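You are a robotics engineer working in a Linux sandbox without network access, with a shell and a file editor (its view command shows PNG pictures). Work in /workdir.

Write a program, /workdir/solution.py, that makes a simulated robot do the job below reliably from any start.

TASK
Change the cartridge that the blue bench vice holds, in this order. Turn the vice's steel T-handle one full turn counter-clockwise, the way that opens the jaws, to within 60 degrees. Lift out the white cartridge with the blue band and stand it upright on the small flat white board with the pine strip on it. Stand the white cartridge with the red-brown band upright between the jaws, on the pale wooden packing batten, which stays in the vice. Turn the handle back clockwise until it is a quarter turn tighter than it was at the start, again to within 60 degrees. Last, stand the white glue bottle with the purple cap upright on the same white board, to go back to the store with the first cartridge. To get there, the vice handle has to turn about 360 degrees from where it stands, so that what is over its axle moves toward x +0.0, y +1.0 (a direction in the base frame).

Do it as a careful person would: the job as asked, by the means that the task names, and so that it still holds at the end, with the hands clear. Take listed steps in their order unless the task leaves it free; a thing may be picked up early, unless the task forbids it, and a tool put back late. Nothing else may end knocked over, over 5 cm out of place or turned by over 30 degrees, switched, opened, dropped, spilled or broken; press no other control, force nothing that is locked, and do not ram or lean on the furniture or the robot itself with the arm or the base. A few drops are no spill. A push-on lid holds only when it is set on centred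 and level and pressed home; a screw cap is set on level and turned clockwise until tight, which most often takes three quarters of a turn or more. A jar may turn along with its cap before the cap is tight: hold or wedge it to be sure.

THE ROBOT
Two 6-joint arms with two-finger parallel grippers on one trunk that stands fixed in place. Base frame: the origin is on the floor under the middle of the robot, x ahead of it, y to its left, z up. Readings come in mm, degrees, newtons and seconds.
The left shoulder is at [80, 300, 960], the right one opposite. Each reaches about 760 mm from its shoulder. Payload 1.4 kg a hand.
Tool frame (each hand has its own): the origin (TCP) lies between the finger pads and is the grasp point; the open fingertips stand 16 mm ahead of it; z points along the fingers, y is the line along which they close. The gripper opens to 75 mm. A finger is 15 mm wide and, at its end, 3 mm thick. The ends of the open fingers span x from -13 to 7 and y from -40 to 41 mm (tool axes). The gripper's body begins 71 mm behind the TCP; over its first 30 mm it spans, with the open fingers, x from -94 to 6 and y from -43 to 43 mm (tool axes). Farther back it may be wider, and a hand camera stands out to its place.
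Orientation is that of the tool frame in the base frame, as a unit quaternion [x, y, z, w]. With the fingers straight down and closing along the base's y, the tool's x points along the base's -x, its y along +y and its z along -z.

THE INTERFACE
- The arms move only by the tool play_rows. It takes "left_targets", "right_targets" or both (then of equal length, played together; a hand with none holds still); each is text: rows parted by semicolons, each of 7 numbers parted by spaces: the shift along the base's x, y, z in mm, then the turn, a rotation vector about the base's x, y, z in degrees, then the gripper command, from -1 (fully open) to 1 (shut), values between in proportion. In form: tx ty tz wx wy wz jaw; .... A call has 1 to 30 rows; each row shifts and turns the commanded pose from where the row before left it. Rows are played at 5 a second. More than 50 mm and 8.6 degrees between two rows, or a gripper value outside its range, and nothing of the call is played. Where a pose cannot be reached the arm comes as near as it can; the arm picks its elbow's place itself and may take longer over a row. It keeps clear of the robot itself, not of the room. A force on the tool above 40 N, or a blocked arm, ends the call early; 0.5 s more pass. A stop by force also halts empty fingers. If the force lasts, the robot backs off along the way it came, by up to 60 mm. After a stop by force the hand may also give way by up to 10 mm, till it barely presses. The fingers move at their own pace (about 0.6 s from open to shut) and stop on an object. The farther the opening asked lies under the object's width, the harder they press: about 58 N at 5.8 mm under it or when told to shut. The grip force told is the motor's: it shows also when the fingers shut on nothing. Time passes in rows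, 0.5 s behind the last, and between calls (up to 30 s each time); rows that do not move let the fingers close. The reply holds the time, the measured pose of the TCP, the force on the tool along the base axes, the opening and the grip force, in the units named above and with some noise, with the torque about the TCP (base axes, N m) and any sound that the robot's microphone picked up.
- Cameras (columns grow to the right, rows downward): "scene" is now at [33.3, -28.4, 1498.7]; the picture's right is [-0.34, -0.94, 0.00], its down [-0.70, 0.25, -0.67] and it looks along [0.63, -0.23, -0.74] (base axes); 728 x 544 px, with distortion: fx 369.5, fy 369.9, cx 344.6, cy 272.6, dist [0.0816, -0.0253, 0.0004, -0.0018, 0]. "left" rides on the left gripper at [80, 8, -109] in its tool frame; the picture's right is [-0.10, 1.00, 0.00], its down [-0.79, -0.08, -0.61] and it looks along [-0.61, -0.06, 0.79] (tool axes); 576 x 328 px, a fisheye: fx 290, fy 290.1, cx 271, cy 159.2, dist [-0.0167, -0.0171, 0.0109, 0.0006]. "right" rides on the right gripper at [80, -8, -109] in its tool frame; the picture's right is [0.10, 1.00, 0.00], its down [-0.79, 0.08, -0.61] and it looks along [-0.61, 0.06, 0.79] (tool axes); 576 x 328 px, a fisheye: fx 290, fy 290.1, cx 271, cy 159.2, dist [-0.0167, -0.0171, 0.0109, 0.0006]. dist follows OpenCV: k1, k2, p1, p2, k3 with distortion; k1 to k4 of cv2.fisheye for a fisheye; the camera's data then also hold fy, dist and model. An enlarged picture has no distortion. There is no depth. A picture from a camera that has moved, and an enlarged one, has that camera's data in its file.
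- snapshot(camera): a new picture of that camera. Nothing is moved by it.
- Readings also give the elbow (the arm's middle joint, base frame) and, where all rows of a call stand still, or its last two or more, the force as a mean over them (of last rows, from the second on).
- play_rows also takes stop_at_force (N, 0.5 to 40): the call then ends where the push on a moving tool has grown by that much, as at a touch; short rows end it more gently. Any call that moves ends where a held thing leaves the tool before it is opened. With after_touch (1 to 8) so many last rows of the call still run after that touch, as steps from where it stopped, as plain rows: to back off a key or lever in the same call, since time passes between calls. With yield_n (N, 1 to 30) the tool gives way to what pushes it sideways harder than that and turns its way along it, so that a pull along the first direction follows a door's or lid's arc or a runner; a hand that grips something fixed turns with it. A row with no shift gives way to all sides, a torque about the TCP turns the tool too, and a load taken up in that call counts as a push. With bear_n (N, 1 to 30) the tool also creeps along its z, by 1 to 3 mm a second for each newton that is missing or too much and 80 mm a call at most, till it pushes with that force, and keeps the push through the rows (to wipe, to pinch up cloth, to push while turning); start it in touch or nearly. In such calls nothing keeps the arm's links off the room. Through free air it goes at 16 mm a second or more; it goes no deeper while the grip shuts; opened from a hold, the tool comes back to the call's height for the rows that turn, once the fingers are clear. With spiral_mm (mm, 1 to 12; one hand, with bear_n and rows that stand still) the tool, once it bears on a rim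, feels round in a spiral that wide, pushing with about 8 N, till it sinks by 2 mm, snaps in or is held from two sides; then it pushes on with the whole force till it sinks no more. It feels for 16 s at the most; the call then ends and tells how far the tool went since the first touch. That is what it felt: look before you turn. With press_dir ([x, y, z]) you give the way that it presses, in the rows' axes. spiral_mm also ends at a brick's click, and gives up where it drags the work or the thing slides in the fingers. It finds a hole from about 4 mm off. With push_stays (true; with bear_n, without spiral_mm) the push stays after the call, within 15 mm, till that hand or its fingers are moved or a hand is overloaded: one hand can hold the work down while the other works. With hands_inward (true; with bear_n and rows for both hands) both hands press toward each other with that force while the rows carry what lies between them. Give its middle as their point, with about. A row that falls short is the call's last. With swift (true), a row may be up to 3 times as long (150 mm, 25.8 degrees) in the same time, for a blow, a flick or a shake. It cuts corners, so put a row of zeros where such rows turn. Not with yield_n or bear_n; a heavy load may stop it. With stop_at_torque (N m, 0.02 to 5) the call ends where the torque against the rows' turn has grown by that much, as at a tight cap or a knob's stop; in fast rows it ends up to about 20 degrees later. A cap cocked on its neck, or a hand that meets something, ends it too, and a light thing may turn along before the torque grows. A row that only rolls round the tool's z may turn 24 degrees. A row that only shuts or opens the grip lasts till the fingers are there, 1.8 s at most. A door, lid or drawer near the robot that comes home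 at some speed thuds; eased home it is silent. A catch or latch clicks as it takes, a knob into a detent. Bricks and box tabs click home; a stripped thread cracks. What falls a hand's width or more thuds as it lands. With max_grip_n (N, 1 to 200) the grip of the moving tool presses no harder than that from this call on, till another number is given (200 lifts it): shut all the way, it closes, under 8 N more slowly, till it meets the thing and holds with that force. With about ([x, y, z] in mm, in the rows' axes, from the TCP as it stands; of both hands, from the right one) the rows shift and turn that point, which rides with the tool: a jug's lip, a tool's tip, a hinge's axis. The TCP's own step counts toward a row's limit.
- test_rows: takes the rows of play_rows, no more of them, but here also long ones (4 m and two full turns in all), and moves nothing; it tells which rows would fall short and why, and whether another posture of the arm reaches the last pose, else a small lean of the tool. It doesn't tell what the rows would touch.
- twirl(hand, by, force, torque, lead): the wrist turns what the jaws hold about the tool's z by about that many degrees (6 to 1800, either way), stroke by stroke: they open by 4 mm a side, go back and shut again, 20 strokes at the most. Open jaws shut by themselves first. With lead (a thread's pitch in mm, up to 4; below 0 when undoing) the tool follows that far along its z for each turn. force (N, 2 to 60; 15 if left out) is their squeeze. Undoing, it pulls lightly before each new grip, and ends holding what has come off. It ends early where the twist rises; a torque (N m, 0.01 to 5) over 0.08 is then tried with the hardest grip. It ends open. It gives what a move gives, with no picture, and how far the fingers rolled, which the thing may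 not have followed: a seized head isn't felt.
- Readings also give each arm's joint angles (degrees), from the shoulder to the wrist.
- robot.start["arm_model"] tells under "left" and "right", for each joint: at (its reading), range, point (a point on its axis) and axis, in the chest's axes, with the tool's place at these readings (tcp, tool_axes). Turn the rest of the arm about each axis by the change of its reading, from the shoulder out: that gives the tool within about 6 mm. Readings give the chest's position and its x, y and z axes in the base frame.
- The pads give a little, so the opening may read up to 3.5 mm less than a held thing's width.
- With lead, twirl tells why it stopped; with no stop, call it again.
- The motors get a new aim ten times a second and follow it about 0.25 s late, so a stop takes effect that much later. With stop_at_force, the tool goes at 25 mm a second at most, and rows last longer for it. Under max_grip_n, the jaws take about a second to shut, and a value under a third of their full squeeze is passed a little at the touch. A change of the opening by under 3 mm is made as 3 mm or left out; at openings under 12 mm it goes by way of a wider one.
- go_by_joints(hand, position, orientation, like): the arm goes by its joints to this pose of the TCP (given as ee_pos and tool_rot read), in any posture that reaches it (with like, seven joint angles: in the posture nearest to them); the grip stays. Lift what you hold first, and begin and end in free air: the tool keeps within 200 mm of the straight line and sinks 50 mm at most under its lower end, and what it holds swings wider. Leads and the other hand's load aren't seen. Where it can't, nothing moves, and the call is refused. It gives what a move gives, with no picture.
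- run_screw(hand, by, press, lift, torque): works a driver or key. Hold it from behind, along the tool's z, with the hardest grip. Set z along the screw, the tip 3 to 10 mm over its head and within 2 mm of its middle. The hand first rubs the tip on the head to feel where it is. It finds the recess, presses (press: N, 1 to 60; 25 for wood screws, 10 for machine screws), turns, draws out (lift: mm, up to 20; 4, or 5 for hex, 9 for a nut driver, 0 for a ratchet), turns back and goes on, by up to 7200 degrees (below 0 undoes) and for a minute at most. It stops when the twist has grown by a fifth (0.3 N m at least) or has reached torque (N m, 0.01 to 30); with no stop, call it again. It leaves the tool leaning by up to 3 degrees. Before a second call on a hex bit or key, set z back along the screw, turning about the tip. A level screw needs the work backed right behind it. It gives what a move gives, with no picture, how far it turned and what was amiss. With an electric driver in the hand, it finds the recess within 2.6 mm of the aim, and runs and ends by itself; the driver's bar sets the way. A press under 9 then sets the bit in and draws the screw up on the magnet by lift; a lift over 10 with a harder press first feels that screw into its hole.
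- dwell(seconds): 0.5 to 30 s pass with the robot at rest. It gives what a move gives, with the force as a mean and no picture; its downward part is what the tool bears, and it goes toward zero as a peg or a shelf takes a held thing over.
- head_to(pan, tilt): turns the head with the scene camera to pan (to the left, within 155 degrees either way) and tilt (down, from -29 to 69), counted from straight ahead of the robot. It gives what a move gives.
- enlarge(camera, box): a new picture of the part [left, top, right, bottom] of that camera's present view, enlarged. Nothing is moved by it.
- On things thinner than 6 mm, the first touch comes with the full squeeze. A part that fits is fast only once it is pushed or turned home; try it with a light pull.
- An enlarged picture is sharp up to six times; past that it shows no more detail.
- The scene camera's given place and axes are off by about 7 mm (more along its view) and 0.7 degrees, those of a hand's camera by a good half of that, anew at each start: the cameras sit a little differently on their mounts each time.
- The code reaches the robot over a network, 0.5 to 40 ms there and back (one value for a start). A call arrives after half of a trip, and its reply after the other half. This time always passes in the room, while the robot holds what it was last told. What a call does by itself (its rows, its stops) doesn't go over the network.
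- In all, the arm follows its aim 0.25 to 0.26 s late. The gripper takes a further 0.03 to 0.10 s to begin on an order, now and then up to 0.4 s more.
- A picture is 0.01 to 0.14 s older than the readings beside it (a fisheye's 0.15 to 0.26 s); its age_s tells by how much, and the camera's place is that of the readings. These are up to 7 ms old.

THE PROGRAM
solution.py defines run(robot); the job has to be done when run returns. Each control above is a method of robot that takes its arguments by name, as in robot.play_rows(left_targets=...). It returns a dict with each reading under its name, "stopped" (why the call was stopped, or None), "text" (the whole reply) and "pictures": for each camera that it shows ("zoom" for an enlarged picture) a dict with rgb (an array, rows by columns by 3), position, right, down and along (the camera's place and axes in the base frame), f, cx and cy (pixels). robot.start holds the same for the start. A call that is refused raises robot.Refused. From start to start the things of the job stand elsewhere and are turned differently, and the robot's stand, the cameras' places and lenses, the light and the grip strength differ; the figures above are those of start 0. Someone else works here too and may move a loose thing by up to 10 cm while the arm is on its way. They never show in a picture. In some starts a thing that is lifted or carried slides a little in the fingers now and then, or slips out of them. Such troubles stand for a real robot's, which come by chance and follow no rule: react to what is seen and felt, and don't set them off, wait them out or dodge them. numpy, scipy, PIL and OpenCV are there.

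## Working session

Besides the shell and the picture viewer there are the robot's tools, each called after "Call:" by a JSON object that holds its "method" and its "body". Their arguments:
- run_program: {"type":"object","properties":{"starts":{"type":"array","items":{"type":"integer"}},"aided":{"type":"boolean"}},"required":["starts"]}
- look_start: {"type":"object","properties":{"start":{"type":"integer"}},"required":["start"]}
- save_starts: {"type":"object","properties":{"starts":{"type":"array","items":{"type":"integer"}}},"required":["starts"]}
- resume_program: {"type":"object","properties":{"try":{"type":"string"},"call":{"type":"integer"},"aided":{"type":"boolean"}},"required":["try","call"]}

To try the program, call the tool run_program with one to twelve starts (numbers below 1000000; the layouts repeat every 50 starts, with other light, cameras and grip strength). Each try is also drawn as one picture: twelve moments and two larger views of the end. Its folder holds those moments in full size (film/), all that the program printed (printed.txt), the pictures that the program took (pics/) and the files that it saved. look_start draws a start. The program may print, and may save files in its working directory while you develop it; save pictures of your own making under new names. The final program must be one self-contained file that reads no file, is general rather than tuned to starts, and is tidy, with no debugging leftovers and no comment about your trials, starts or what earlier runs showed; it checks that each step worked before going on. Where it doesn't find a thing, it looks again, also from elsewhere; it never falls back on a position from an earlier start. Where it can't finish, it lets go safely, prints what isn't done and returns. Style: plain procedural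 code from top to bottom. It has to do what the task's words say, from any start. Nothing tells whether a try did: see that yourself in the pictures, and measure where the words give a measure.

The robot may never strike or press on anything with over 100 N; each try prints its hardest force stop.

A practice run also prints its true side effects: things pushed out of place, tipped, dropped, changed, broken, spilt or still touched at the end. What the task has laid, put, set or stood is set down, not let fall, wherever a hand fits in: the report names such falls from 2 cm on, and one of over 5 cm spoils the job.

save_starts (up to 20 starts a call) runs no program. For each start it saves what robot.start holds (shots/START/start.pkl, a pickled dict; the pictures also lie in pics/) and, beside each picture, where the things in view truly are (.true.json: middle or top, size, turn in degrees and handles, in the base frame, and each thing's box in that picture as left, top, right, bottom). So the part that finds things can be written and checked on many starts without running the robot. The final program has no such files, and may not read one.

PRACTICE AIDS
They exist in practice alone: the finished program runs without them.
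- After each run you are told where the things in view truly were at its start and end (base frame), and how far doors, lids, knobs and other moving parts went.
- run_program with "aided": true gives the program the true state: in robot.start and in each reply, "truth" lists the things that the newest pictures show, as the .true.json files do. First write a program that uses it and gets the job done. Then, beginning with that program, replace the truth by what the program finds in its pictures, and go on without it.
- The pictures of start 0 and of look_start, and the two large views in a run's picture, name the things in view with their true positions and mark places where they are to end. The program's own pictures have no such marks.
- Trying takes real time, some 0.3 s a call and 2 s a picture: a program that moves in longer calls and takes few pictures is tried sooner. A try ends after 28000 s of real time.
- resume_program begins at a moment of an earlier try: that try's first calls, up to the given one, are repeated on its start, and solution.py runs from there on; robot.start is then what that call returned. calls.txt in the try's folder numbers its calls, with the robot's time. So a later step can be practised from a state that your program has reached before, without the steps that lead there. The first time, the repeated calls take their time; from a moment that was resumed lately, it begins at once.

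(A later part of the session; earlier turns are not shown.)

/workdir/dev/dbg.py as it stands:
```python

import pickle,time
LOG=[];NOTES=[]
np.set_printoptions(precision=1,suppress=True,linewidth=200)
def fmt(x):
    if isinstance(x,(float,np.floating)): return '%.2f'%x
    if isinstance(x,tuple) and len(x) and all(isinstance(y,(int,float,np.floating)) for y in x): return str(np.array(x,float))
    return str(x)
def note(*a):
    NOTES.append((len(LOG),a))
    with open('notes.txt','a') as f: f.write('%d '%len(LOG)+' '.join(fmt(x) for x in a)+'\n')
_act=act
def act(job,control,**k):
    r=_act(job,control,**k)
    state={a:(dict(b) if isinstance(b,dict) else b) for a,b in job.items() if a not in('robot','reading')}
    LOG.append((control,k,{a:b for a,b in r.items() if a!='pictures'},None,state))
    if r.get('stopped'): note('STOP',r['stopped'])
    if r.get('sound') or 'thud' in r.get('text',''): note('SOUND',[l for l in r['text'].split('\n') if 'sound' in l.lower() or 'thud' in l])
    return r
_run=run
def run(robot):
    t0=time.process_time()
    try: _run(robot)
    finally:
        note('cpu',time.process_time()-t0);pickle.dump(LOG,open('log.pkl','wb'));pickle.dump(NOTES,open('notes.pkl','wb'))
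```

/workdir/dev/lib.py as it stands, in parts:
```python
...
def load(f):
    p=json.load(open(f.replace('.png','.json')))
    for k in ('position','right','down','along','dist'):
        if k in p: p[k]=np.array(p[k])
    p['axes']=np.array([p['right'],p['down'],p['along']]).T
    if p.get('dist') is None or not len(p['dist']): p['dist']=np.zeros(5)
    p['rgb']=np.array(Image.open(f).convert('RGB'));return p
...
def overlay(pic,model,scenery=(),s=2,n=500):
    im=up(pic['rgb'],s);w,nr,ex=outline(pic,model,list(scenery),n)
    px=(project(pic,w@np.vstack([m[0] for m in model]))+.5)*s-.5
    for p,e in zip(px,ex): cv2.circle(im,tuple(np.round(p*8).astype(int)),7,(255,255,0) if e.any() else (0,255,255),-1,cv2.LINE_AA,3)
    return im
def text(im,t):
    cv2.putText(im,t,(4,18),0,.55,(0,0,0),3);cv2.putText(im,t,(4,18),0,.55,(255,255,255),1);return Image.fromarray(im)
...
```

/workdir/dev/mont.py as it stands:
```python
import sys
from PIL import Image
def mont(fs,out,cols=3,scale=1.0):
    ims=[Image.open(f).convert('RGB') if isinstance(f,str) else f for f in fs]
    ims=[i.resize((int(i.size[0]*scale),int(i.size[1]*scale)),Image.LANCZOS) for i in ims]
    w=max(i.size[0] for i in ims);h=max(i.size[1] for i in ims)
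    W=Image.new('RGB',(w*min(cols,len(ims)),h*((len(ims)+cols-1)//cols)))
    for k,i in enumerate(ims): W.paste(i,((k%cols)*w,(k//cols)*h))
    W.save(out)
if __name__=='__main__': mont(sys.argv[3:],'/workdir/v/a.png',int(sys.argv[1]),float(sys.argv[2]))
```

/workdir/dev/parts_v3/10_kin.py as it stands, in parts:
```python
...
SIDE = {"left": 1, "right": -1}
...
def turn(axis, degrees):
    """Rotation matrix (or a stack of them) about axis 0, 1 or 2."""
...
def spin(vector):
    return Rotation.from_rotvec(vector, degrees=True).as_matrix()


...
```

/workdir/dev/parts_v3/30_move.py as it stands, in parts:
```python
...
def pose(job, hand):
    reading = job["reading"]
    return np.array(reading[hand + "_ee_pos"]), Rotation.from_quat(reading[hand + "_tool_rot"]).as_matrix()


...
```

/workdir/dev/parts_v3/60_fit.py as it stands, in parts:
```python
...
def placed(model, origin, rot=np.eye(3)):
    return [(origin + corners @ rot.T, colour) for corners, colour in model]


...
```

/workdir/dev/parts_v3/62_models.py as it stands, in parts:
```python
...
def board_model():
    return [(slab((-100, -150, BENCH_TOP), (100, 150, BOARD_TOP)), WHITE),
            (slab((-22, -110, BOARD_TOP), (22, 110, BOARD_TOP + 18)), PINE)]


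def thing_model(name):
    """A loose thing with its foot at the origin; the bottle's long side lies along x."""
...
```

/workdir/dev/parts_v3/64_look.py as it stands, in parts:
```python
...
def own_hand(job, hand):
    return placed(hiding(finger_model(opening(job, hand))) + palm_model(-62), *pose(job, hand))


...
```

View /workdir/v/a.png

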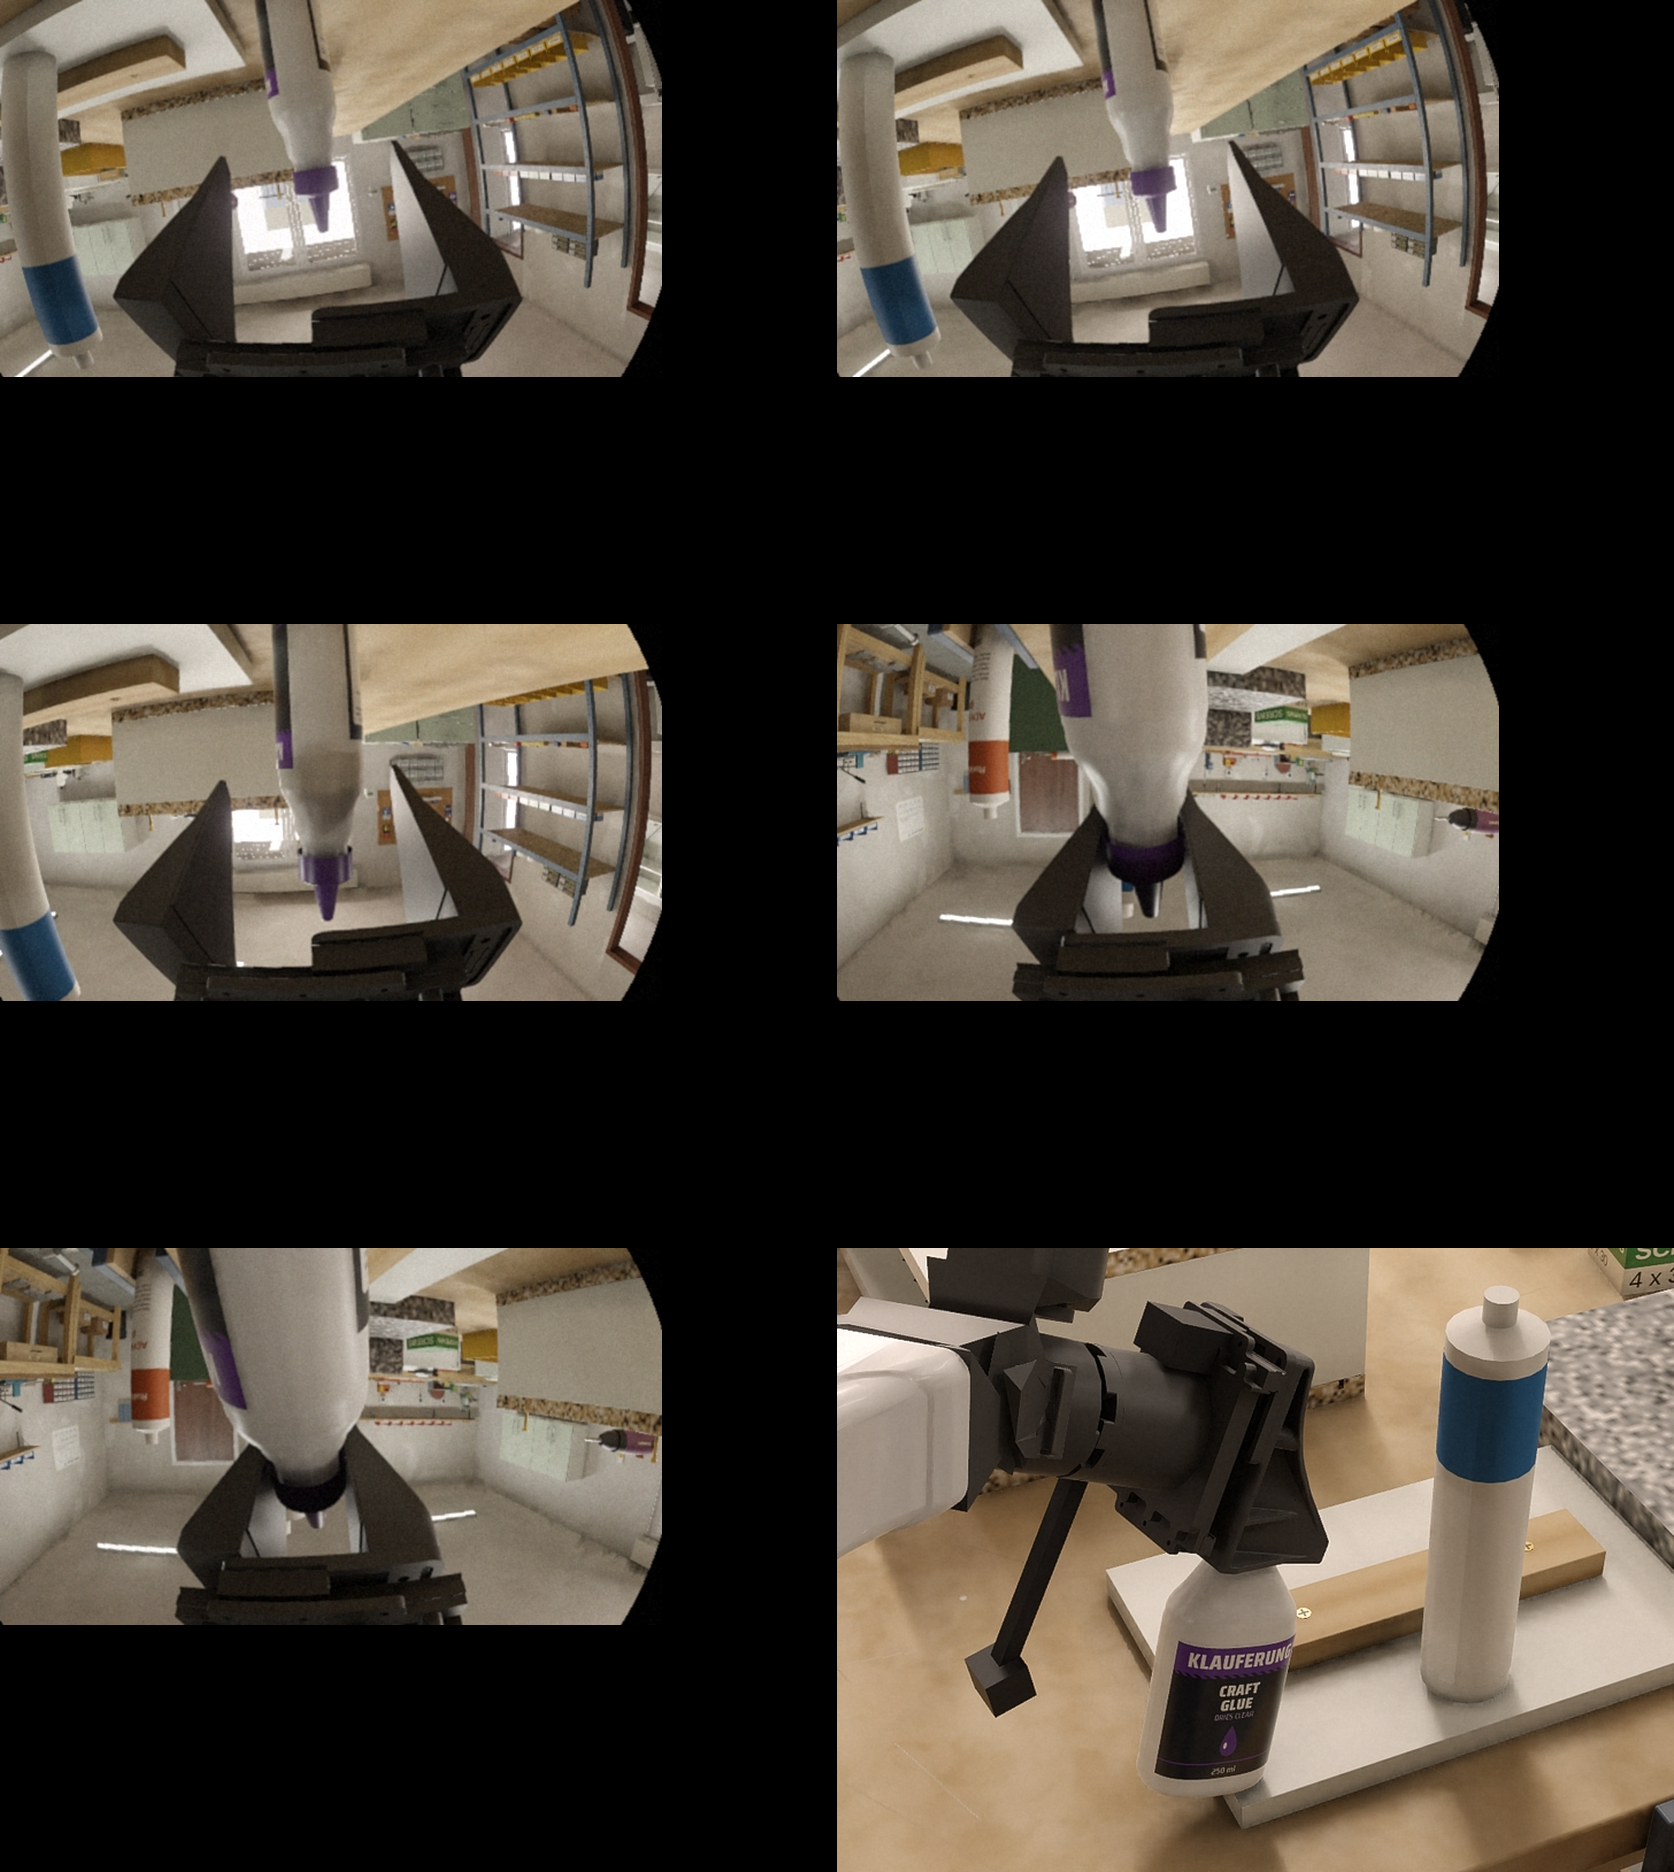

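```bash
cd /workdir; cat > dev/t30.py <<'E'
import glob,re
for d in sorted(glob.glob('runs/0[3-9]*_start*')):
    try: L=open(d+'/notes.txt').read().split('\n')
    except: continue
    out=[]
    on=False
    for l in L:
        if re.match(r'\d+ bottle \{',l): on=True; out.append('\n   P%s '%re.search(r"'pitch': ([\d.]+)",l).group(1))
        elif re.match(r'\d+ (red|blue) \{',l): on=False
        if not on: continue
        if re.match(r'\d+ hand \w+ bottle',l):
            v=[float(x) for x in re.search(r'\[(.*)\]',l).group(1).split()]
            out.append('(%3.0f %3.0f %3.0f|%3.0f %3.0f q%s)'%(*v[:3],v[3],v[4],l.split()[-2]))
        if 'gripped' in l: out.append('G'+l.split()[2])
        if ' sag ' in l: out.append('sag'+'/'.join(l.split()[2:]))
        if 'held' in l and 'bottle' in l and 'STOP' not in l:
            v=re.findall(r'\[(.*?)\]',l); v=[float(x) for x in v[1].split()]; out.append('H(%.0f %.0f %.0f q%s)'%(*v[:3],l.split()[-1]))
        if 'stands off' in l: out.append('off z%s'%re.search(r'\[(.*)\]',l).group(1).split()[2])
        if 'left the tool' in l: out.append('LEFT')
    if out: print(d[5:],' '.join(out).strip())
E
python3 dev/t30.py | tail -130 | cut -c1-230; cat parts/62_models.py
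```

```text
030_start38 P34.0  ( -1  -2   9|  1  -3 q0.48) ( -3   2  10|  2  -3 q0.46) G38.80 sag38/-11.00 H(-3 2 10 q0.00) off z2.4
030_start83 P34.0  (  6 -10   4|  3   0 q0.35) (  6 -10   5|  4  -0 q0.31) G49.40 sag0/0 H(3 -4 1 q0.56) off z3.
030_start88 P34.0  (-12   9   9| -1  -3 q0.48) (-14   8  10| -1  -2 q0.43) G40.00 sag65/-6.00 H(-14 8 10 q0.00) off z-0.5
032_start122 P28.0  ( 18  -1   6|  3   3 q0.44) ( 20  -2   5|  3   3 q0.39) G40.50 sag0/0 H(20 11 19 q0.55) off z-14.6 off z-0.2
032_start127 P34.0  ( 13  -6  -8| -1   2 q0.51) ( 11  -7  -5| -1   2 q0.41) G40.30 sag55/6.00 H(15 -15 -10 q0.48) off z4.6
032_start133 P34.0  (  6 -10   3|  2   0 q0.35) (  7  -8   3|  2  -0 q0.31) G49.00 sag10/-5.50 H(8 -14 5 q0.64) off z0.6
032_start138 P34.0  ( 11  23   8| -1  -2 q0.48) 
   P34.0  (  9  24  10| -3  -2 q0.49) (  9  26   9| -2  -3 q0.47) G41.30 sag14/-3.00 H(9 26 9 q0.00) off z0.3
032_start188 P34.0  (  2  20   7|  0  -2 q0.41) 
   P34.0  (  0  25   6|  1  -2 q0.44) ( -1  22   9|  1  -2 q0.37) G39.90 sag8/-7.00 H(10 16 7 q0.63) off z1.1
032_start238 P34.0  (  0  10   8| -0  -3 q0.48) ( -1  10   9| -0  -3 q0.41) G40.70 sag22/-7.00 H(7 6 10 q0.66) off z-1.6
032_start80 P34.0  (  2   4  13|  1   1 q0.51) ( -0   9  12|  1   1 q0.41) G46.80 sag57/-3.00 H(-2 8 14 q0.67) off z-2.3
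032_start81 P34.0  (  3  12   9| -3  -5 q0.45) ( 17  18  15| -4  -8 q0.36) 
   P34.0  (  4  12   8| -4  -6 q0.41) (  6  14  12| -3  -7 q0.31) G39.00 sag61/-5.00 H(-4 6 16 q0.63) off z-2.4
032_start87 P34.0  (  4   8  12|  2  -0 q0.50) (  3   6  12|  2  -1 q0.46) G39.30 
   P34.0  (  5   7  10|  1  -3 q0.51) (  7   3  12|  0  -3 q0.45) G45.30 sag202/-5.00 H(14 -5 16 q0.68) off z-3.3
032_start89 P34.0  ( 12  -4 -12|  1   3 q0.56) 
   P34.0  (  5  -3 -11|  0   4 q0.55) 
   P28.0  ( 12  -7 -13|  1   2 q0.56) 
   P22.0  ( 20  -9 -10|  1   3 q0.48) ( 14  -4  -8|  1   3 q0.41) G39.40 sag130/-6.00 H(12 -6 -6 q0.67) off z-2.5
034_start41 P34.0  ( 24  -0  13| -1  -3 q0.40) 
   P34.0  ( 19  -2  12| -1  -3 q0.40) ( 19   3  15| -1  -3 q0.27) G45.90 sag40/-9.00 H(16 -10 18 q0.62) off z-1.8
034_start46 P28.0  ( 11 -14  11|  2  -2 q0.50) ( 16 -20  12|  1  -2 q0.44) 
   P28.0  ( 16 -12  11|  1  -2 q0.51) ( 16 -16  11|  1  -2 q0.48) G40.30 sag58/-4.00 H(14 -19 19 q0.61) off z-6.1 off z-0.8
049_start18 P27.0  ( 23  -3   7| -3   0 q0.40) 
   P27.0  ( 23  -5   6| -3  -0 q0.41) ( 26  -9   7| -3  -0 q0.45) G50.60 sag195/3.00 H(12 -9 -1 q0.70) off z5.5 off z1.
049_start46 P27.0  ( 15 -18   9| -1  -2 q0.51) 
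   P27.0  ( 16 -17   8| -0  -2 q0.50) ( 17 -20  11| -1  -2 q0.45) G40.30 sag104/3.00 H(18 -23 16 q0.61) off z-5.1
049_start65 P32.0  ( -2  -2  10| -2  -0 q0.41) ( -3  -3  11| -1  -0 q0.33) G38.40 sag0/0 H(-4 -10 21 q0.59) off z-3.2
049_start73 P22.0  ( 11  -3  -1| -1   3 q0.44) ( 11  -2  -0| -1   3 q0.38) G39.20 sag32/4.00 H(12 -4 7 q0.68) off z0.2
051_start40 P32.0  (  1   0   3| -0   1 q0.48) ( -1   2   4| -1   1 q0.42) G39.10 sag25/6.00 H(-7 -3 2 q0.62) off z2.7
052_start140 P32.0  (  8  -0   3| -0   0 q0.48) ( 12   4   5| -1  -0 q0.43) G38.40 sag20/7.50 H(14 -7 5 q0.66) off z0.2
052_start141 P32.0  ( 15  13   9| -1  -5 q0.40) ( 10  14  14| -0  -5 q0.32) G39.30 sag44/-4.00 H(6 5 15 q0.64) off z1.3
052_start146 P22.0  ( -2  -9   8| -0  -3 q0.43) ( -4  -8  10| -0  -4 q0.38) G41.90 sag85/-10.00 H(-3 -11 14 q0.68) off z-3.
052_start190 P32.0  (-16  -2   4| -1   2 q0.44) (-15   1   5| -2   3 q0.40) G38.90 sag35/9.00 H(-18 -2 2 q0.61) off z3.5
052_start191 P32.0  ( 16  14   5|  0  -8 q0.43) 
   P32.0  ( 16  11   5| -0  -8 q0.42) ( 15  18  19|  2  -6 q0.31) G36.80 LEFT sag7/-14.00 H(-13 31 5 q0.21) off z40.9 sag0/0 H(15 18 19 q0.00) off z11.9 off z-3.4
052_start40 P32.0  (  5  -2   3| -0   0 q0.53) (  5   2   5| -1   0 q0.47) G39.60 sag0/0 H(-3 -10 4 q0.57) off z0.7
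052_start41 P32.0  ( 18  -2  12| -1  -3 q0.40) ( 18   2  15| -2  -3 q0.29) G39.10 sag7/-3.00 H(14 -13 14 q0.65) off z2.
052_start46 P27.0  ( 14 -21   6| -2  -3 q0.54) 
   P27.0  ( 17 -16  10|  1  -1 q0.47) ( 18 -16  11|  1  -2 q0.41) G42.20 sag152/4.00 H(17 -21 15 q0.59) off z-2.3


# ---------------------------------------------------------------- what the things look like

def vice_model(angle):
    """The vice in its own frame, with the handle at an angle; the last four solids are the handle's bar and knobs."""
    along_screw, along_bar = turn(1, 90.0).T, turn(0, -angle).T
    bar, knob = lathe((13, 5.5), (77.5, 5.5)), lathe((77.5, 5.5), (80.5, 10.5), (85, 10.5), (90.5, 5))
    handle = [(lathe((-12.5, 15), (12.5, 15)) @ along_screw, STEEL), (lathe((12.5, 7), (132.5, 7)) @ along_screw, BLACK)]
    handle += [((corners * [1, 1, side]) @ along_bar, STEEL) for side in (1, -1) for corners in (bar, knob)]
    jaw = [(slab((-53.5, -89.5, 760), (-32.5, 89.5, 860), 3), VICE_BLUE), (slab((-32.5, -90, 793), (-23, 90, 860)), PINE)]
    jaw += [(lathe((-104, 7.5), (-53.5, 7.5)) @ along_screw + [0, 65.5 * side, 785.5], STEEL) for side in (1, -1)]
    fixed = [(slab((24.5, -89.5, 790), (38.5, 89.5, 860)), VICE_BLUE), (slab((-22, -130, 793), (23, 130, BATTEN_TOP)), PINE),
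             (slab((-115.5, -84.5, 755.5), (-97.5, 84.5, 805.5), 3), VICE_BLUE)]
    return fixed + placed(jaw + placed(handle, HUB), np.array([-SCREW_LEAD * angle / 360, 0, 0]))


def board_model():
    return [(slab((-100, -150, BENCH_TOP), (100, 150, BOARD_TOP)), WHITE),
            (slab((-22, -110, BOARD_TOP), (22, 110, BOARD_TOP + 18)), PINE)]


def thing_model(name):
    """A loose thing with its foot at the origin; the bottle's long side lies along x."""
    if name == "bottle":
        ring = lathe((0, 1))
        body = [np.sign(ring) * np.abs(ring) ** 0.6 * [a, b, 0] + z * UP
                for z, a, b in ((0, 30.5, 19), (4.5, 32.5, 20.5), (95, 32.5, 20.5), (108, 25, 16.5))]
        return [(np.vstack(body + [lathe((131, 12))]), WHITE), (lathe((131.5, 14.5), (147, 14.5)), PURPLE),
                (lathe((147, 7.5), (175, 3)), PURPLE)]
    band = BAND_BLUE if name == "blue" else BAND_RED
    return [(lathe((0, 24.3), (146.5, 24.3)), WHITE), (lathe((146.5, 24.3), (204.2, 24.3)), band),
            (lathe((204.2, 24.3), (215, 24.3), (221.2, 8)), WHITE), (lathe((221.2, 7.8), (235, 7.8)), WHITE)]


def finger_model(width):
    """The fingers in the tool frame."""
    tip, middle = slab((-8, 0.3, 16), (5, 2.2, 16)), slab((-28, 0.3, -15), (6, 8.6, -15))
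    root = slab((-63, 0.3, -52), (6.5, 24.5, -52))
    return [((np.vstack(sections) + [0, width / 2, 0]) * [1, side, 1], BLACK)
            for side in (1, -1) for sections in ((tip, middle), (middle, root))]


def palm_model(front):
    return [(slab((-94, -80, -100), (14, 80, front)), None)]


def arm_model(hand, q):
    """The arm up to the gripper's body, as solids that hide things."""
    centres, radii, links = arm_balls(hand, q, 0.0)
    groups = [links == 0, links == 1, links == 2]
    groups += [np.isin(np.arange(len(links)), [k for k, ball in enumerate(ARM_BALLS) if ball[0] == 3 and side * ball[1] > 0])
               for side in (1, -1)]
    ball = slab((-1, -1, -1), (1, 1, 1), 0.6)
    return [((centres[0, group, None] + radii[group, None, None] * ball).reshape(-1, 3), None) for group in groups]
```

```bash
cd /workdir; ls dev; cat parts/60_fit.py; cat dev/build.sh; cat dev/debug* 2>/dev/null | head -60
```

```text
P4.pkl
base.py
build.sh
calls.py
cam.py
cam_part.py
dbg.py
e1.py
e2.py
e3.py
e4.py
e5.py
e6.py
e7.py
e8.py
final.sh
final_v1.py
final_v2.py
gaps.py
handfit0.pkl
handfit1.pkl
k0.py
kin.py
lag.pkl
lag.py
lib.py
mk_rock.py
mont.py
mounts.pkl
parts_v2
parts_v3
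runs.py
runs2.py
s1.py
s2.py
s3.py
s4.py
s5.py
s6.py
shape.py
sight.pkl
sum.sh
t1.py
t10.py
t11.py
t12.py
t2.py
t20.py
t21.py
t22.py
t23.py
t24.py
t25.py
t26.py
t27.py
t3.py
t30.py
t4.py
t5.py
t6.py
t7.py
t8.py
t9.py
tags.py
truthjob.py
u1.py
u2.py
u3.py
u4.py
u5.py
u6.py
u7.py
v1.py
v10.py
v11.py
v12.py
v13.py
v14.py
v15.py
v2.py
v3.py
v4.py
v5.py
v6.py
v7.py
v8.py
v9.py
w1.py
w2.py
w3.py
w4.py
x19.py
xfake.py
xjam.tpl
xsearch.py


# ---------------------------------------------------------------- fitting outlines to pictures
# A model is a list of convex solids, each (corners, colour). Its outline is moved till it lies on edges of the
# picture that have the expected change of colour. A solid whose colour is None only hides what lies behind it.

WHITE, STEEL, BLACK, PINE, GREY = (200, 200, 200), (130, 128, 125), (30, 30, 32), (190, 150, 95), (130, 125, 118)
VICE_BLUE, BAND_BLUE, BAND_RED, PURPLE = (60, 74, 100), (30, 105, 165), (160, 62, 32), (95, 50, 140)


def project(picture, points):
    (x, y, z), k = np.moveaxis((points - picture["position"]) @ picture["axes"], -1, 0), picture["dist"]
    if picture.get("model") == "fisheye":
        off_axis = np.sqrt(x * x + y * y + 1e-9)
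        angle = np.arctan2(off_axis, z)
        t2 = angle * angle
        scale = angle * (1 + t2 * (k[0] + t2 * (k[1] + t2 * (k[2] + t2 * k[3])))) / off_axis
        a, b = x * scale, y * scale
    else:
        a, b = x / np.maximum(z, 1), y / np.maximum(z, 1)
        r2 = np.minimum(a * a + b * b, 2.5)
        scale = 1 + r2 * (k[0] + r2 * (k[1] + r2 * k[4])) + 2 * k[2] * b + 2 * k[3] * a
        a, b = a * scale + k[3] * r2, b * scale + k[2] * r2
    return np.stack([picture["f"] * a + picture["cx"], picture.get("fy", picture["f"]) * b + picture["cy"]], -1)


def on_level(picture, pixel, height):
    """The point at a height that a picture shows at a pixel."""
    lens = np.array([[picture["f"], 0, picture["cx"]], [0, picture.get("fy", picture["f"]), picture["cy"]], [0, 0, 1.0]])
    undistort = cv2.fisheye.undistortPoints if picture.get("model") == "fisheye" else cv2.undistortPoints
    ray = picture["axes"] @ np.append(undistort(np.array([[pixel]], float), lens, picture["dist"]), 1)
    return picture["position"] + ray * (height - picture["position"][2]) / min(ray[2], -0.01)


def tones(rgb):
    """Brightness, blue against red and green against both, on scales that a colour cast only shifts."""
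    r, g, b = np.moveaxis(np.log(np.asarray(rgb, np.float32) + 14), -1, 0)
    return np.stack([0.2 * (r + g + b), b - r, 1.5 * g - 0.75 * (r + b)], -1)


def slab(low, high, bevel=0.0):
    signs = np.indices((2, 2, 2)).reshape(3, -1).T * 2 - 1
    middle, half = np.add(high, low) / 2, np.subtract(high, low) / 2
    return np.vstack([middle + signs * (half - cut) for cut in (bevel * (1 - np.eye(3)) if bevel else [0.0])])


def lathe(*profile):
    """Corners of a round solid about the z axis from pairs of height and radius."""
    around = turn(2, np.arange(0.0, 360.0, 22.5))[:, :, 0]
    return np.vstack([radius * around + height * UP for height, radius in profile])


def hiding(model):
    return [(corners, None) for corners, _ in model]


def placed(model, origin, rot=np.eye(3)):
    return [(origin + corners @ rot.T, colour) for corners, colour in model]


def first_hit(eye, points, solids):
    """Number of the solid that the ray from the eye through each point meets first, or -1."""
    rays, depths = unit(points - eye), np.full((len(solids) + 1, len(points)), 1e5)
    for number, (corners, _) in enumerate(solids):
        look = unit(corners.mean(0) - eye)
        near = rays @ look > (unit(corners - eye) @ look).min()
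        if near.any():
            planes = ConvexHull(corners).equations
            slope = planes[:, :3] @ rays[near].T + 1e-9
            depth = -(planes[:, :3] @ eye + planes[:, 3])[:, None] / slope
            enters, leaves = np.where(slope < 0, depth, 0).max(0), np.where(slope > 0, depth, np.inf).min(0)
            depths[number + 1, near] = np.where(enters < leaves, enters, 1e5)
    return depths.argmin(0) - 1


def outline(picture, model, scenery, count):
    """Points on the model's visible outline, as weights of its corners, with their normals in the picture and
    the change of tones to be expected there (zero where any change will do)."""
    eye, corners = picture["position"], np.vstack([solid[0] for solid in model])
    pieces, first = [], 0
    for number, (own, colour) in enumerate(model):
        look = unit(own.mean(0) - eye)
        across = unit(np.cross(look, [0.3, 0.5, 0.8]))
        flat = (own - eye) @ np.array([across, np.cross(look, across)]).T / np.maximum((own - eye) @ look, 5)[:, None]
        rim = first + cv2.convexHull(np.float32(1000 * flat), returnPoints=False).ravel()
        pieces += [(a, b, number) for a, b in zip(rim, np.roll(rim, -1)) if colour]
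        first += len(own)
    a, b, owner = np.array(pieces).T
    ends = np.cumsum(np.linalg.norm(np.cross(unit(corners[a] - eye), unit(corners[b] - eye)), axis=1))
    at = np.interp((np.arange(4 * count) + 0.5) / (4 * count) * ends[-1], np.append(0, ends), np.arange(len(ends) + 1))
    a, b, owner, share = a[at.astype(int)], b[at.astype(int)], owner[at.astype(int)], (at % 1)[:, None]
    points = (1 - share) * corners[a] + share * corners[b]
    outward = unit(np.cross(corners[b] - corners[a], points - eye))
    pixels, solids = project(picture, points), model + scenery
    inside, outside = first_hit(eye, points - 0.7 * outward, solids), first_hit(eye, points + 1.5 * outward, solids)
    colours = [colour for _, colour in solids] + [GREY]
    known, shades = np.array([colour is not None for colour in colours]), tones([colour or GREY for colour in colours])
    expected = shades[inside] - shades[outside]
    seen = (inside == owner) & known[outside] & (expected.any(1) | (outside >= len(model)))
    seen &= np.all((pixels > 3) & (pixels < np.array(picture["rgb"].shape[1::-1]) - 4), 1)
    keep = np.flatnonzero(seen)[np.linspace(0, seen.sum() - 1, min(seen.sum(), count)).astype(int)]
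    index = np.arange(len(corners))
    weights = (1 - share[keep]) * (index == a[keep, None]) + share[keep] * (index == b[keep, None])
    normals = unit(project(picture, points + outward) - pixels)
    expected = unit(expected) * (np.linalg.norm(expected, axis=1, keepdims=True) > 0.2)
    return weights, normals[keep], expected[keep]


def edge_match(image, blur, pixels, normals, expected):
    """How well the image of tones fits the outline at pixels (point, place, 2), from about -1 to 1."""
    nx, ny = np.float32(normals.T[..., None])
    signed = strength = texture = 0
    for tone, wanted in zip(cv2.split(cv2.GaussianBlur(image, (0, 0), blur)), np.float32(expected.T[..., None])):
        gx, gy = (cv2.remap(cv2.Sobel(tone, cv2.CV_32F, *order, scale=blur / 8), np.float32(pixels), None, cv2.INTER_LINEAR)
                  for order in ((1, 0), (0, 1)))
        across = gx * nx + gy * ny
        signed, strength, texture = signed - across * wanted, strength + across ** 2, texture + (gy * nx - gx * ny) ** 2
    unsigned = np.sqrt(strength) * np.float32(np.where(expected.any(1), 0.25, 1))[:, None]
    match = np.maximum(signed, unsigned) - 0.7 * np.sqrt(texture)
    return match / (np.abs(match) + 0.035)


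def fit(picture, build, start, spread, scenery=(), blurs=(5.0, 2.5, 1.2)):
    """The parameters near start for which the model build(parameters) matches best, and how well (0 to 1).

    The scenery is solids that stay where they are."""
    rng, image = np.random.default_rng(3), tones(picture["rgb"])
    start, spread = np.array(start, float), np.array(spread, float)
    herd, best, quality = rng.normal(size=(4000, len(start))), np.zeros(len(start)), 0.0
    for blur in blurs:
        weights, normals, expected = outline(picture, build(start + best * spread), list(scenery), int(300 / blur ** 0.5))
        if len(weights) < 20:
            return start, 0.0
        pixels = np.array([project(picture, weights @ np.vstack([solid[0] for solid in build(start + step * spread)]))
                           for step in best + np.vstack([0 * best, 0.05 * np.eye(len(best))])])
        cell, centre = 0.5 * blur, best
        motion = np.float32((pixels[1:] - pixels[0]) / 0.05 / cell).reshape(len(best), -1)
        reach = int(np.clip(np.percentile(np.abs((herd[:300] - centre) @ motion), 98) + 4, 8, 30))
        window = cell * (np.indices((2 * reach + 1,) * 2).reshape(2, -1).T - reach)
        table = edge_match(image, blur, pixels[0][:, None] + window, normals, expected)
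        for _ in range(7):
            cells = np.clip(np.float32(herd - centre) @ motion + reach + 0.5, 0, 2 * reach).astype(np.int32)
            places = cells[:, ::2] * (2 * reach + 1) + cells[:, 1::2]
            match = table.take(places + len(window) * np.arange(len(table))).mean(1)
            order = np.argsort(0.003 * np.sum(herd ** 2, 1) - match)
            elite, quality = herd[order[:60]], match[order[0]]
            best, (one, two, three) = elite[0], elite[rng.integers(len(elite), size=(3, 1200))]
            herd = np.vstack([elite, one + rng.uniform(0.1, 0.8, (len(one), 1)) * (two - three)
                              + rng.normal(size=one.shape) * 0.2 * (elite.std(0) + 0.03 * blur)])
    return start + best * spread, float(quality)
#!/bin/sh
cd /workdir; cat parts/[1-8]*.py $1 dev/dbg.py > solution.py; python3 -c "import ast;ast.parse(open('solution.py').read())"
```

```bash
cd /workdir; cat dev/dbg.py; for f in dev/t2[0-6].py; do echo "== $f"; head -c 700 $f; done; grep -l see_by_hand dev/*.py
```

```text
import pickle,time
LOG=[];NOTES=[]
np.set_printoptions(precision=1,suppress=True,linewidth=200)
def fmt(x):
    if isinstance(x,(float,np.floating)): return '%.2f'%x
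    if isinstance(x,tuple) and len(x) and all(isinstance(y,(int,float,np.floating)) for y in x): return str(np.array(x,float))
    return str(x)
def note(*a):
    NOTES.append((len(LOG),a))
    with open('notes.txt','a') as f: f.write('%d '%len(LOG)+' '.join(fmt(x) for x in a)+'\n')
_act=act
def act(job,control,**k):
    r=_act(job,control,**k)
    state={a:(dict(b) if isinstance(b,dict) else b) for a,b in job.items() if a not in('robot','reading')}
    LOG.append((control,k,{a:b for a,b in r.items() if a!='pictures'},None,state))
    if r.get('stopped'): note('STOP',r['stopped'])
    if r.get('sound') or 'thud' in r.get('text',''): note('SOUND',[l for l in r['text'].split('\n') if 'sound' in l.lower() or 'thud' in l])
    return r
_run=run
def run(robot):
    t0=time.process_time()
    try: _run(robot)
    finally:
        note('cpu',time.process_time()-t0);pickle.dump(LOG,open('log.pkl','wb'));pickle.dump(NOTES,open('notes.pkl','wb'))
== dev/t20.py
from runs import *
import time
ims=[]
for run in sorted(glob.glob('runs/009_*')):
    S=shots_of(run);tag,f,T,rd,_,_=S[0];pic=load(f);job={};fill_from_truth(job,S[3][2]);true=job['foot']
    out=run[-7:]
    for n in LOOSE:
        F=likely_feet({} if n=='blue' else job,pic,n);out+=' | '+n+' '+' '.join('%.0f'%np.linalg.norm(x-true[n]) for x in F)
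    print(out)
== dev/t21.py
from runs import *
R={}
for run in sorted(glob.glob('runs/009_*')):
    S=shots_of(run)
    for tag,f,T,rd,nt,_ in S:
        if tag.endswith('stands') or tag.endswith('near'):
            n=tag.split()[0];pic=load(f);t=T[NAMES[n]];foot=np.array([*t['centre'][:2],t['foot_top_z'][0]])
            m=has=np.linalg.norm(tones(pic['rgb'])[...,1:]-{'blue':(.9,.2),'red':(-1.25,-.2),'bottle':(.15,-.75)}[n],axis=-1)<.5
            k,lab,st,ce=cv2.connectedComponentsWithStats(np.uint8(m))
            c=project(pic,foot+MARKS[n][1]*UP)
            if k<2: continue
            sc=st[1:,4]/(1+(np.linalg.norm(ce[1:]-c,axis=1)/40)**2);i=sc.argmax()+1
            if st[i,4]<60: continue
            mm=cv2.e== dev/t22.py
from lib import *
exec(open('dev/truthjob.py').read())
def truth(s):
    T={}
    for c in ['scene','right','left']:
        for t in json.load(open(f'shots/{s}/pics/000_{c}.true.json'))['things']: T[t['name']]=t
    return T
if __name__=='__main__':
  job={};fill_from_truth(job,truth(14));job['vice']=(job['vice'][0]+[4,20,3],job['vice'][1]);hand='right'
  angles=np.arange(-200,50,10.);print('    ',angles.astype(int))
  for facing in (-90,90):
    for lean in range(-90,91,10):
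        rot=aim(facing,90.+lean);R=stroke_room(job,hand,rot,angles)
        if np.diag(R).max()>0: print(facing,'%4d'%lean,' '.join('%4d'%x if x>-9 else '   .' for x in np.diag(R)))
  for a in (-150,-90,0,15):
    rot=== dev/t23.py
from runs import *
import time
import lib
def _n(*a): global Q;Q=a[-1]
lib.note=_n
M=pickle.load(open('dev/mounts.pkl','rb'));print(type(M),list(M)[:3])
part=int(sys.argv[1])
for run in sorted(glob.glob('runs/009_*'))[part::2]:
    S=shots_of(run);job={};fill_from_truth(job,S[3][2]);out=run[-7:]
    for tag,f,T,rd,nt,_ in S:
        if tag not in('vice','handle look'): continue
        pic=load(f);job['reading']=rd;true=720-T['vice handle']['now'];job['handle']=true+25;O,B=job['vice']
        job['foot']={n:np.array([*T[m]['centre'][:2],T[m]['foot_top_z'][0]]) for n,m in NAMES.items()}
        t0=time.time()
        if tag=='vice':
            around=scenery(job,'vice');build=lambda p:placed== dev/t24.py
from runs import *
import lib
def _n(*a): global Q;Q=a[-1]
lib.note=_n
W={1:[3],15:[3,4],20:[2,6],6:[2,8],9:[5,7],28:[4,9]};ims=[]
for s,ks in W.items():
    run=f'runs/009_start{s}';S=shots_of(run);job={};fill_from_truth(job,S[3][2])
    for k,(tag,f,T,rd,nt,_) in enumerate([x for x in S if x[0] in('vice','handle look')]):
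        if k not in ks: continue
        pic=load(f);job['reading']=rd;true=720-T['vice handle']['now'];job['handle']=true+25;O,B=job['vice']
        job['foot']={n:np.array([*T[m]['centre'][:2],T[m]['foot_top_z'][0]]) for n,m in NAMES.items()}
        if tag=='vice':
            around=scenery(job,'vice');build=lambda p:placed(vice_model(p[3]),O+p[:3],B)
            p,q=== dev/t25.py
import sys;sys.path.insert(0,'dev')
from lib import *
import glob,os
out=[]
for d in sorted(glob.glob('runs/0[23][0-9]_start*')):
    if not os.path.exists(d+'/log.pkl'): continue
    L=pickle.load(open(d+'/log.pkl','rb'));cur={}
    for i,e in enumerate(L):
        c,k,r=e[:3]
        if c!='play_rows' or len(e)<5 or not e[4].get('load'): continue
        h=list(k)[0].split('_')[0];st=e[4]
        q=joints({'reading':r},h);p,f=st['push'][h]
        if f[2]<3: continue
        lead=link_frames(h,q+joint_lead(h,q,p,f))[3][0]-link_frames(h,q)[3][0]
        cur.setdefault((st['load'],h),[]).append((lead[2],st['offset'][h][2],'blocked' in (r.get('stopped') or ''),np.linalg.norm(r[h+'_ft_force'])== dev/t26.py
from t6 import *
for s in (8,16,17,18,20,33,44,47,49):
    out=''
    for g,pz,ps,lf in ((76,0,(16,22,28,34),35),(80,4,(16,22,28),60),(80,4,(16,22,28),35),(82,5,(16,22,28,33),60)):
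        BOTTLE.update(grip=float(g),pinch=np.array([-6.,0,pz]),pitches=ps,lift=lf)
        r=plan(job_of(s))[0].split('|')[-1]; out+=' |'+r[7:]
    print(s,out,flush=True)
dev/final_v1.py
dev/final_v2.py
```

```bash
cd /workdir; cat dev/lib.py | head -40; cat runs/052_start191/pics/417_left.json | head -c 900
```

```text
import sys,json,pickle,glob,os
from PIL import Image
sys.path.insert(0,'/workdir/dev')
from mont import mont
for f in sorted(glob.glob('/workdir/parts/[1-8]*.py')): exec(compile(open(f).read(),f,'exec'))
np.set_printoptions(precision=1,suppress=True,linewidth=180)
def load(f):
    p=json.load(open(f.replace('.png','.json')))
    for k in ('position','right','down','along','dist'):
        if k in p: p[k]=np.array(p[k])
    p['axes']=np.array([p['right'],p['down'],p['along']]).T
    if p.get('dist') is None or not len(p['dist']): p['dist']=np.zeros(5)
    p['rgb']=np.array(Image.open(f).convert('RGB'));return p
def up(rgb,s): return cv2.resize(rgb,None,fx=s,fy=s,interpolation=cv2.INTER_CUBIC)
def jac(hand,q):
    T,R=link_frames(hand,q)[3];J=np.zeros((6,6))
    for i in range(6):
        d=np.zeros(6);d[i]=0.01;T2,R2=link_frames(hand,q+d)[3]
        J[:3,i]=(T2-T)/np.radians(.01)/1000;J[3:,i]=spin_between(R,R2)/.01
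    return J

def overlay(pic,model,scenery=(),s=2,n=500):
    im=up(pic['rgb'],s);w,nr,ex=outline(pic,model,list(scenery),n)
    px=(project(pic,w@np.vstack([m[0] for m in model]))+.5)*s-.5
    for p,e in zip(px,ex): cv2.circle(im,tuple(np.round(p*8).astype(int)),7,(255,255,0) if e.any() else (0,255,255),-1,cv2.LINE_AA,3)
    return im
def text(im,t):
    cv2.putText(im,t,(4,18),0,.55,(0,0,0),3);cv2.putText(im,t,(4,18),0,.55,(255,255,255),1);return Image.fromarray(im)
def note(*a): print(*a)
{"position": [463.5, 207.7, 951.2], "right": [-0.7231, 0.6905, -0.0219], "down": [-0.1506, -0.1264, 0.9804], "along": [0.6742, 0.7122, 0.1954], "f": 290.0, "cx": 271.0, "cy": 159.2, "fy": 290.1, "dist": [-0.0167, -0.0171, 0.0109, 0.0006], "model": "fisheye", "age_s": 0.235}
```

```bash
cd /workdir; cat > dev/hf.py <<'E'
from lib import *
import re
def cases(d,names=('bottle',)):
    L=pickle.load(open(d+'/log.pkl','rb'));N=pickle.load(open(d+'/notes.pkl','rb'))
    files={h:sorted(glob.glob(f'{d}/pics/*_{h}.png'),key=lambda f:int(os.path.basename(f).split('_')[0])) for h in SIDE}
    for i,a in N:
        if a[0]=='hand' and a[2] in names:
            h=a[1];c,k,r,_,st=L[i-1]
            job={**st,'reading':r};tcp,rot=pose(job,h)
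            cand=[(np.linalg.norm(np.array(json.load(open(f[:-3]+'json'))['position'])-(tcp+rot@[80,8*SIDE[h],-109])),f) for f in files[h]]
            cand.sort();f=cand[0][1]
            pic=load(f);pic['position']=pic['position']+rot@job['mount'][h]
            yield i,h,a[2],job,pic,a[3],a[4],f
def whole_of(job,h,name):
    tcp=pose(job,h)[0];model=thing_model(name);foot=job['foot'][name]
    disp=lambda m,p:placed(placed(m,p[:3]-tcp),tcp,spin(p[3:6]))
    return disp,lambda p:disp(placed(model,foot,turn(2,job['bottle yaw']+p[6])),p)
if __name__=='__main__':
    ims=[]
    for d in sys.argv[1:]:
        for i,h,n,job,pic,p,q,f in list(cases(d))[-2:]:
            disp,whole=whole_of(job,h,n)
            ims.append(text(overlay(pic,whole(p)+disp(placed(board_model(),*job['board']),p),own_hand(job,h),s=1.5,n=900),f'{d[-8:]} {p.round()} {q:.2f}'))
    mont(ims,'v/a.png',2,1)
E
python3 dev/hf.py runs/052_start191 runs/052_start141 runs/052_start41
```

```text
Traceback (most recent call last):
  File "/workdir/dev/hf.py", line 21, in <module>
    for i,h,n,job,pic,p,q,f in list(cases(d))[-2:]:
                               ~~~~^^^^^^^^^^
  File "/workdir/dev/hf.py", line 9, in cases
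    job={**st,'reading':r};tcp,rot=pose(job,h)
                                   ~~~~^^^^^^^
  File "/workdir/parts/30_move.py", line 23, in pose
    return np.array(reading[hand + "_ee_pos"]), Rotation.from_quat(reading[hand + "_tool_rot"]).as_matrix()
                    ~~~~~~~^^^^^^^^^^^^^^^^^^
KeyError: 'left_ee_pos'
```

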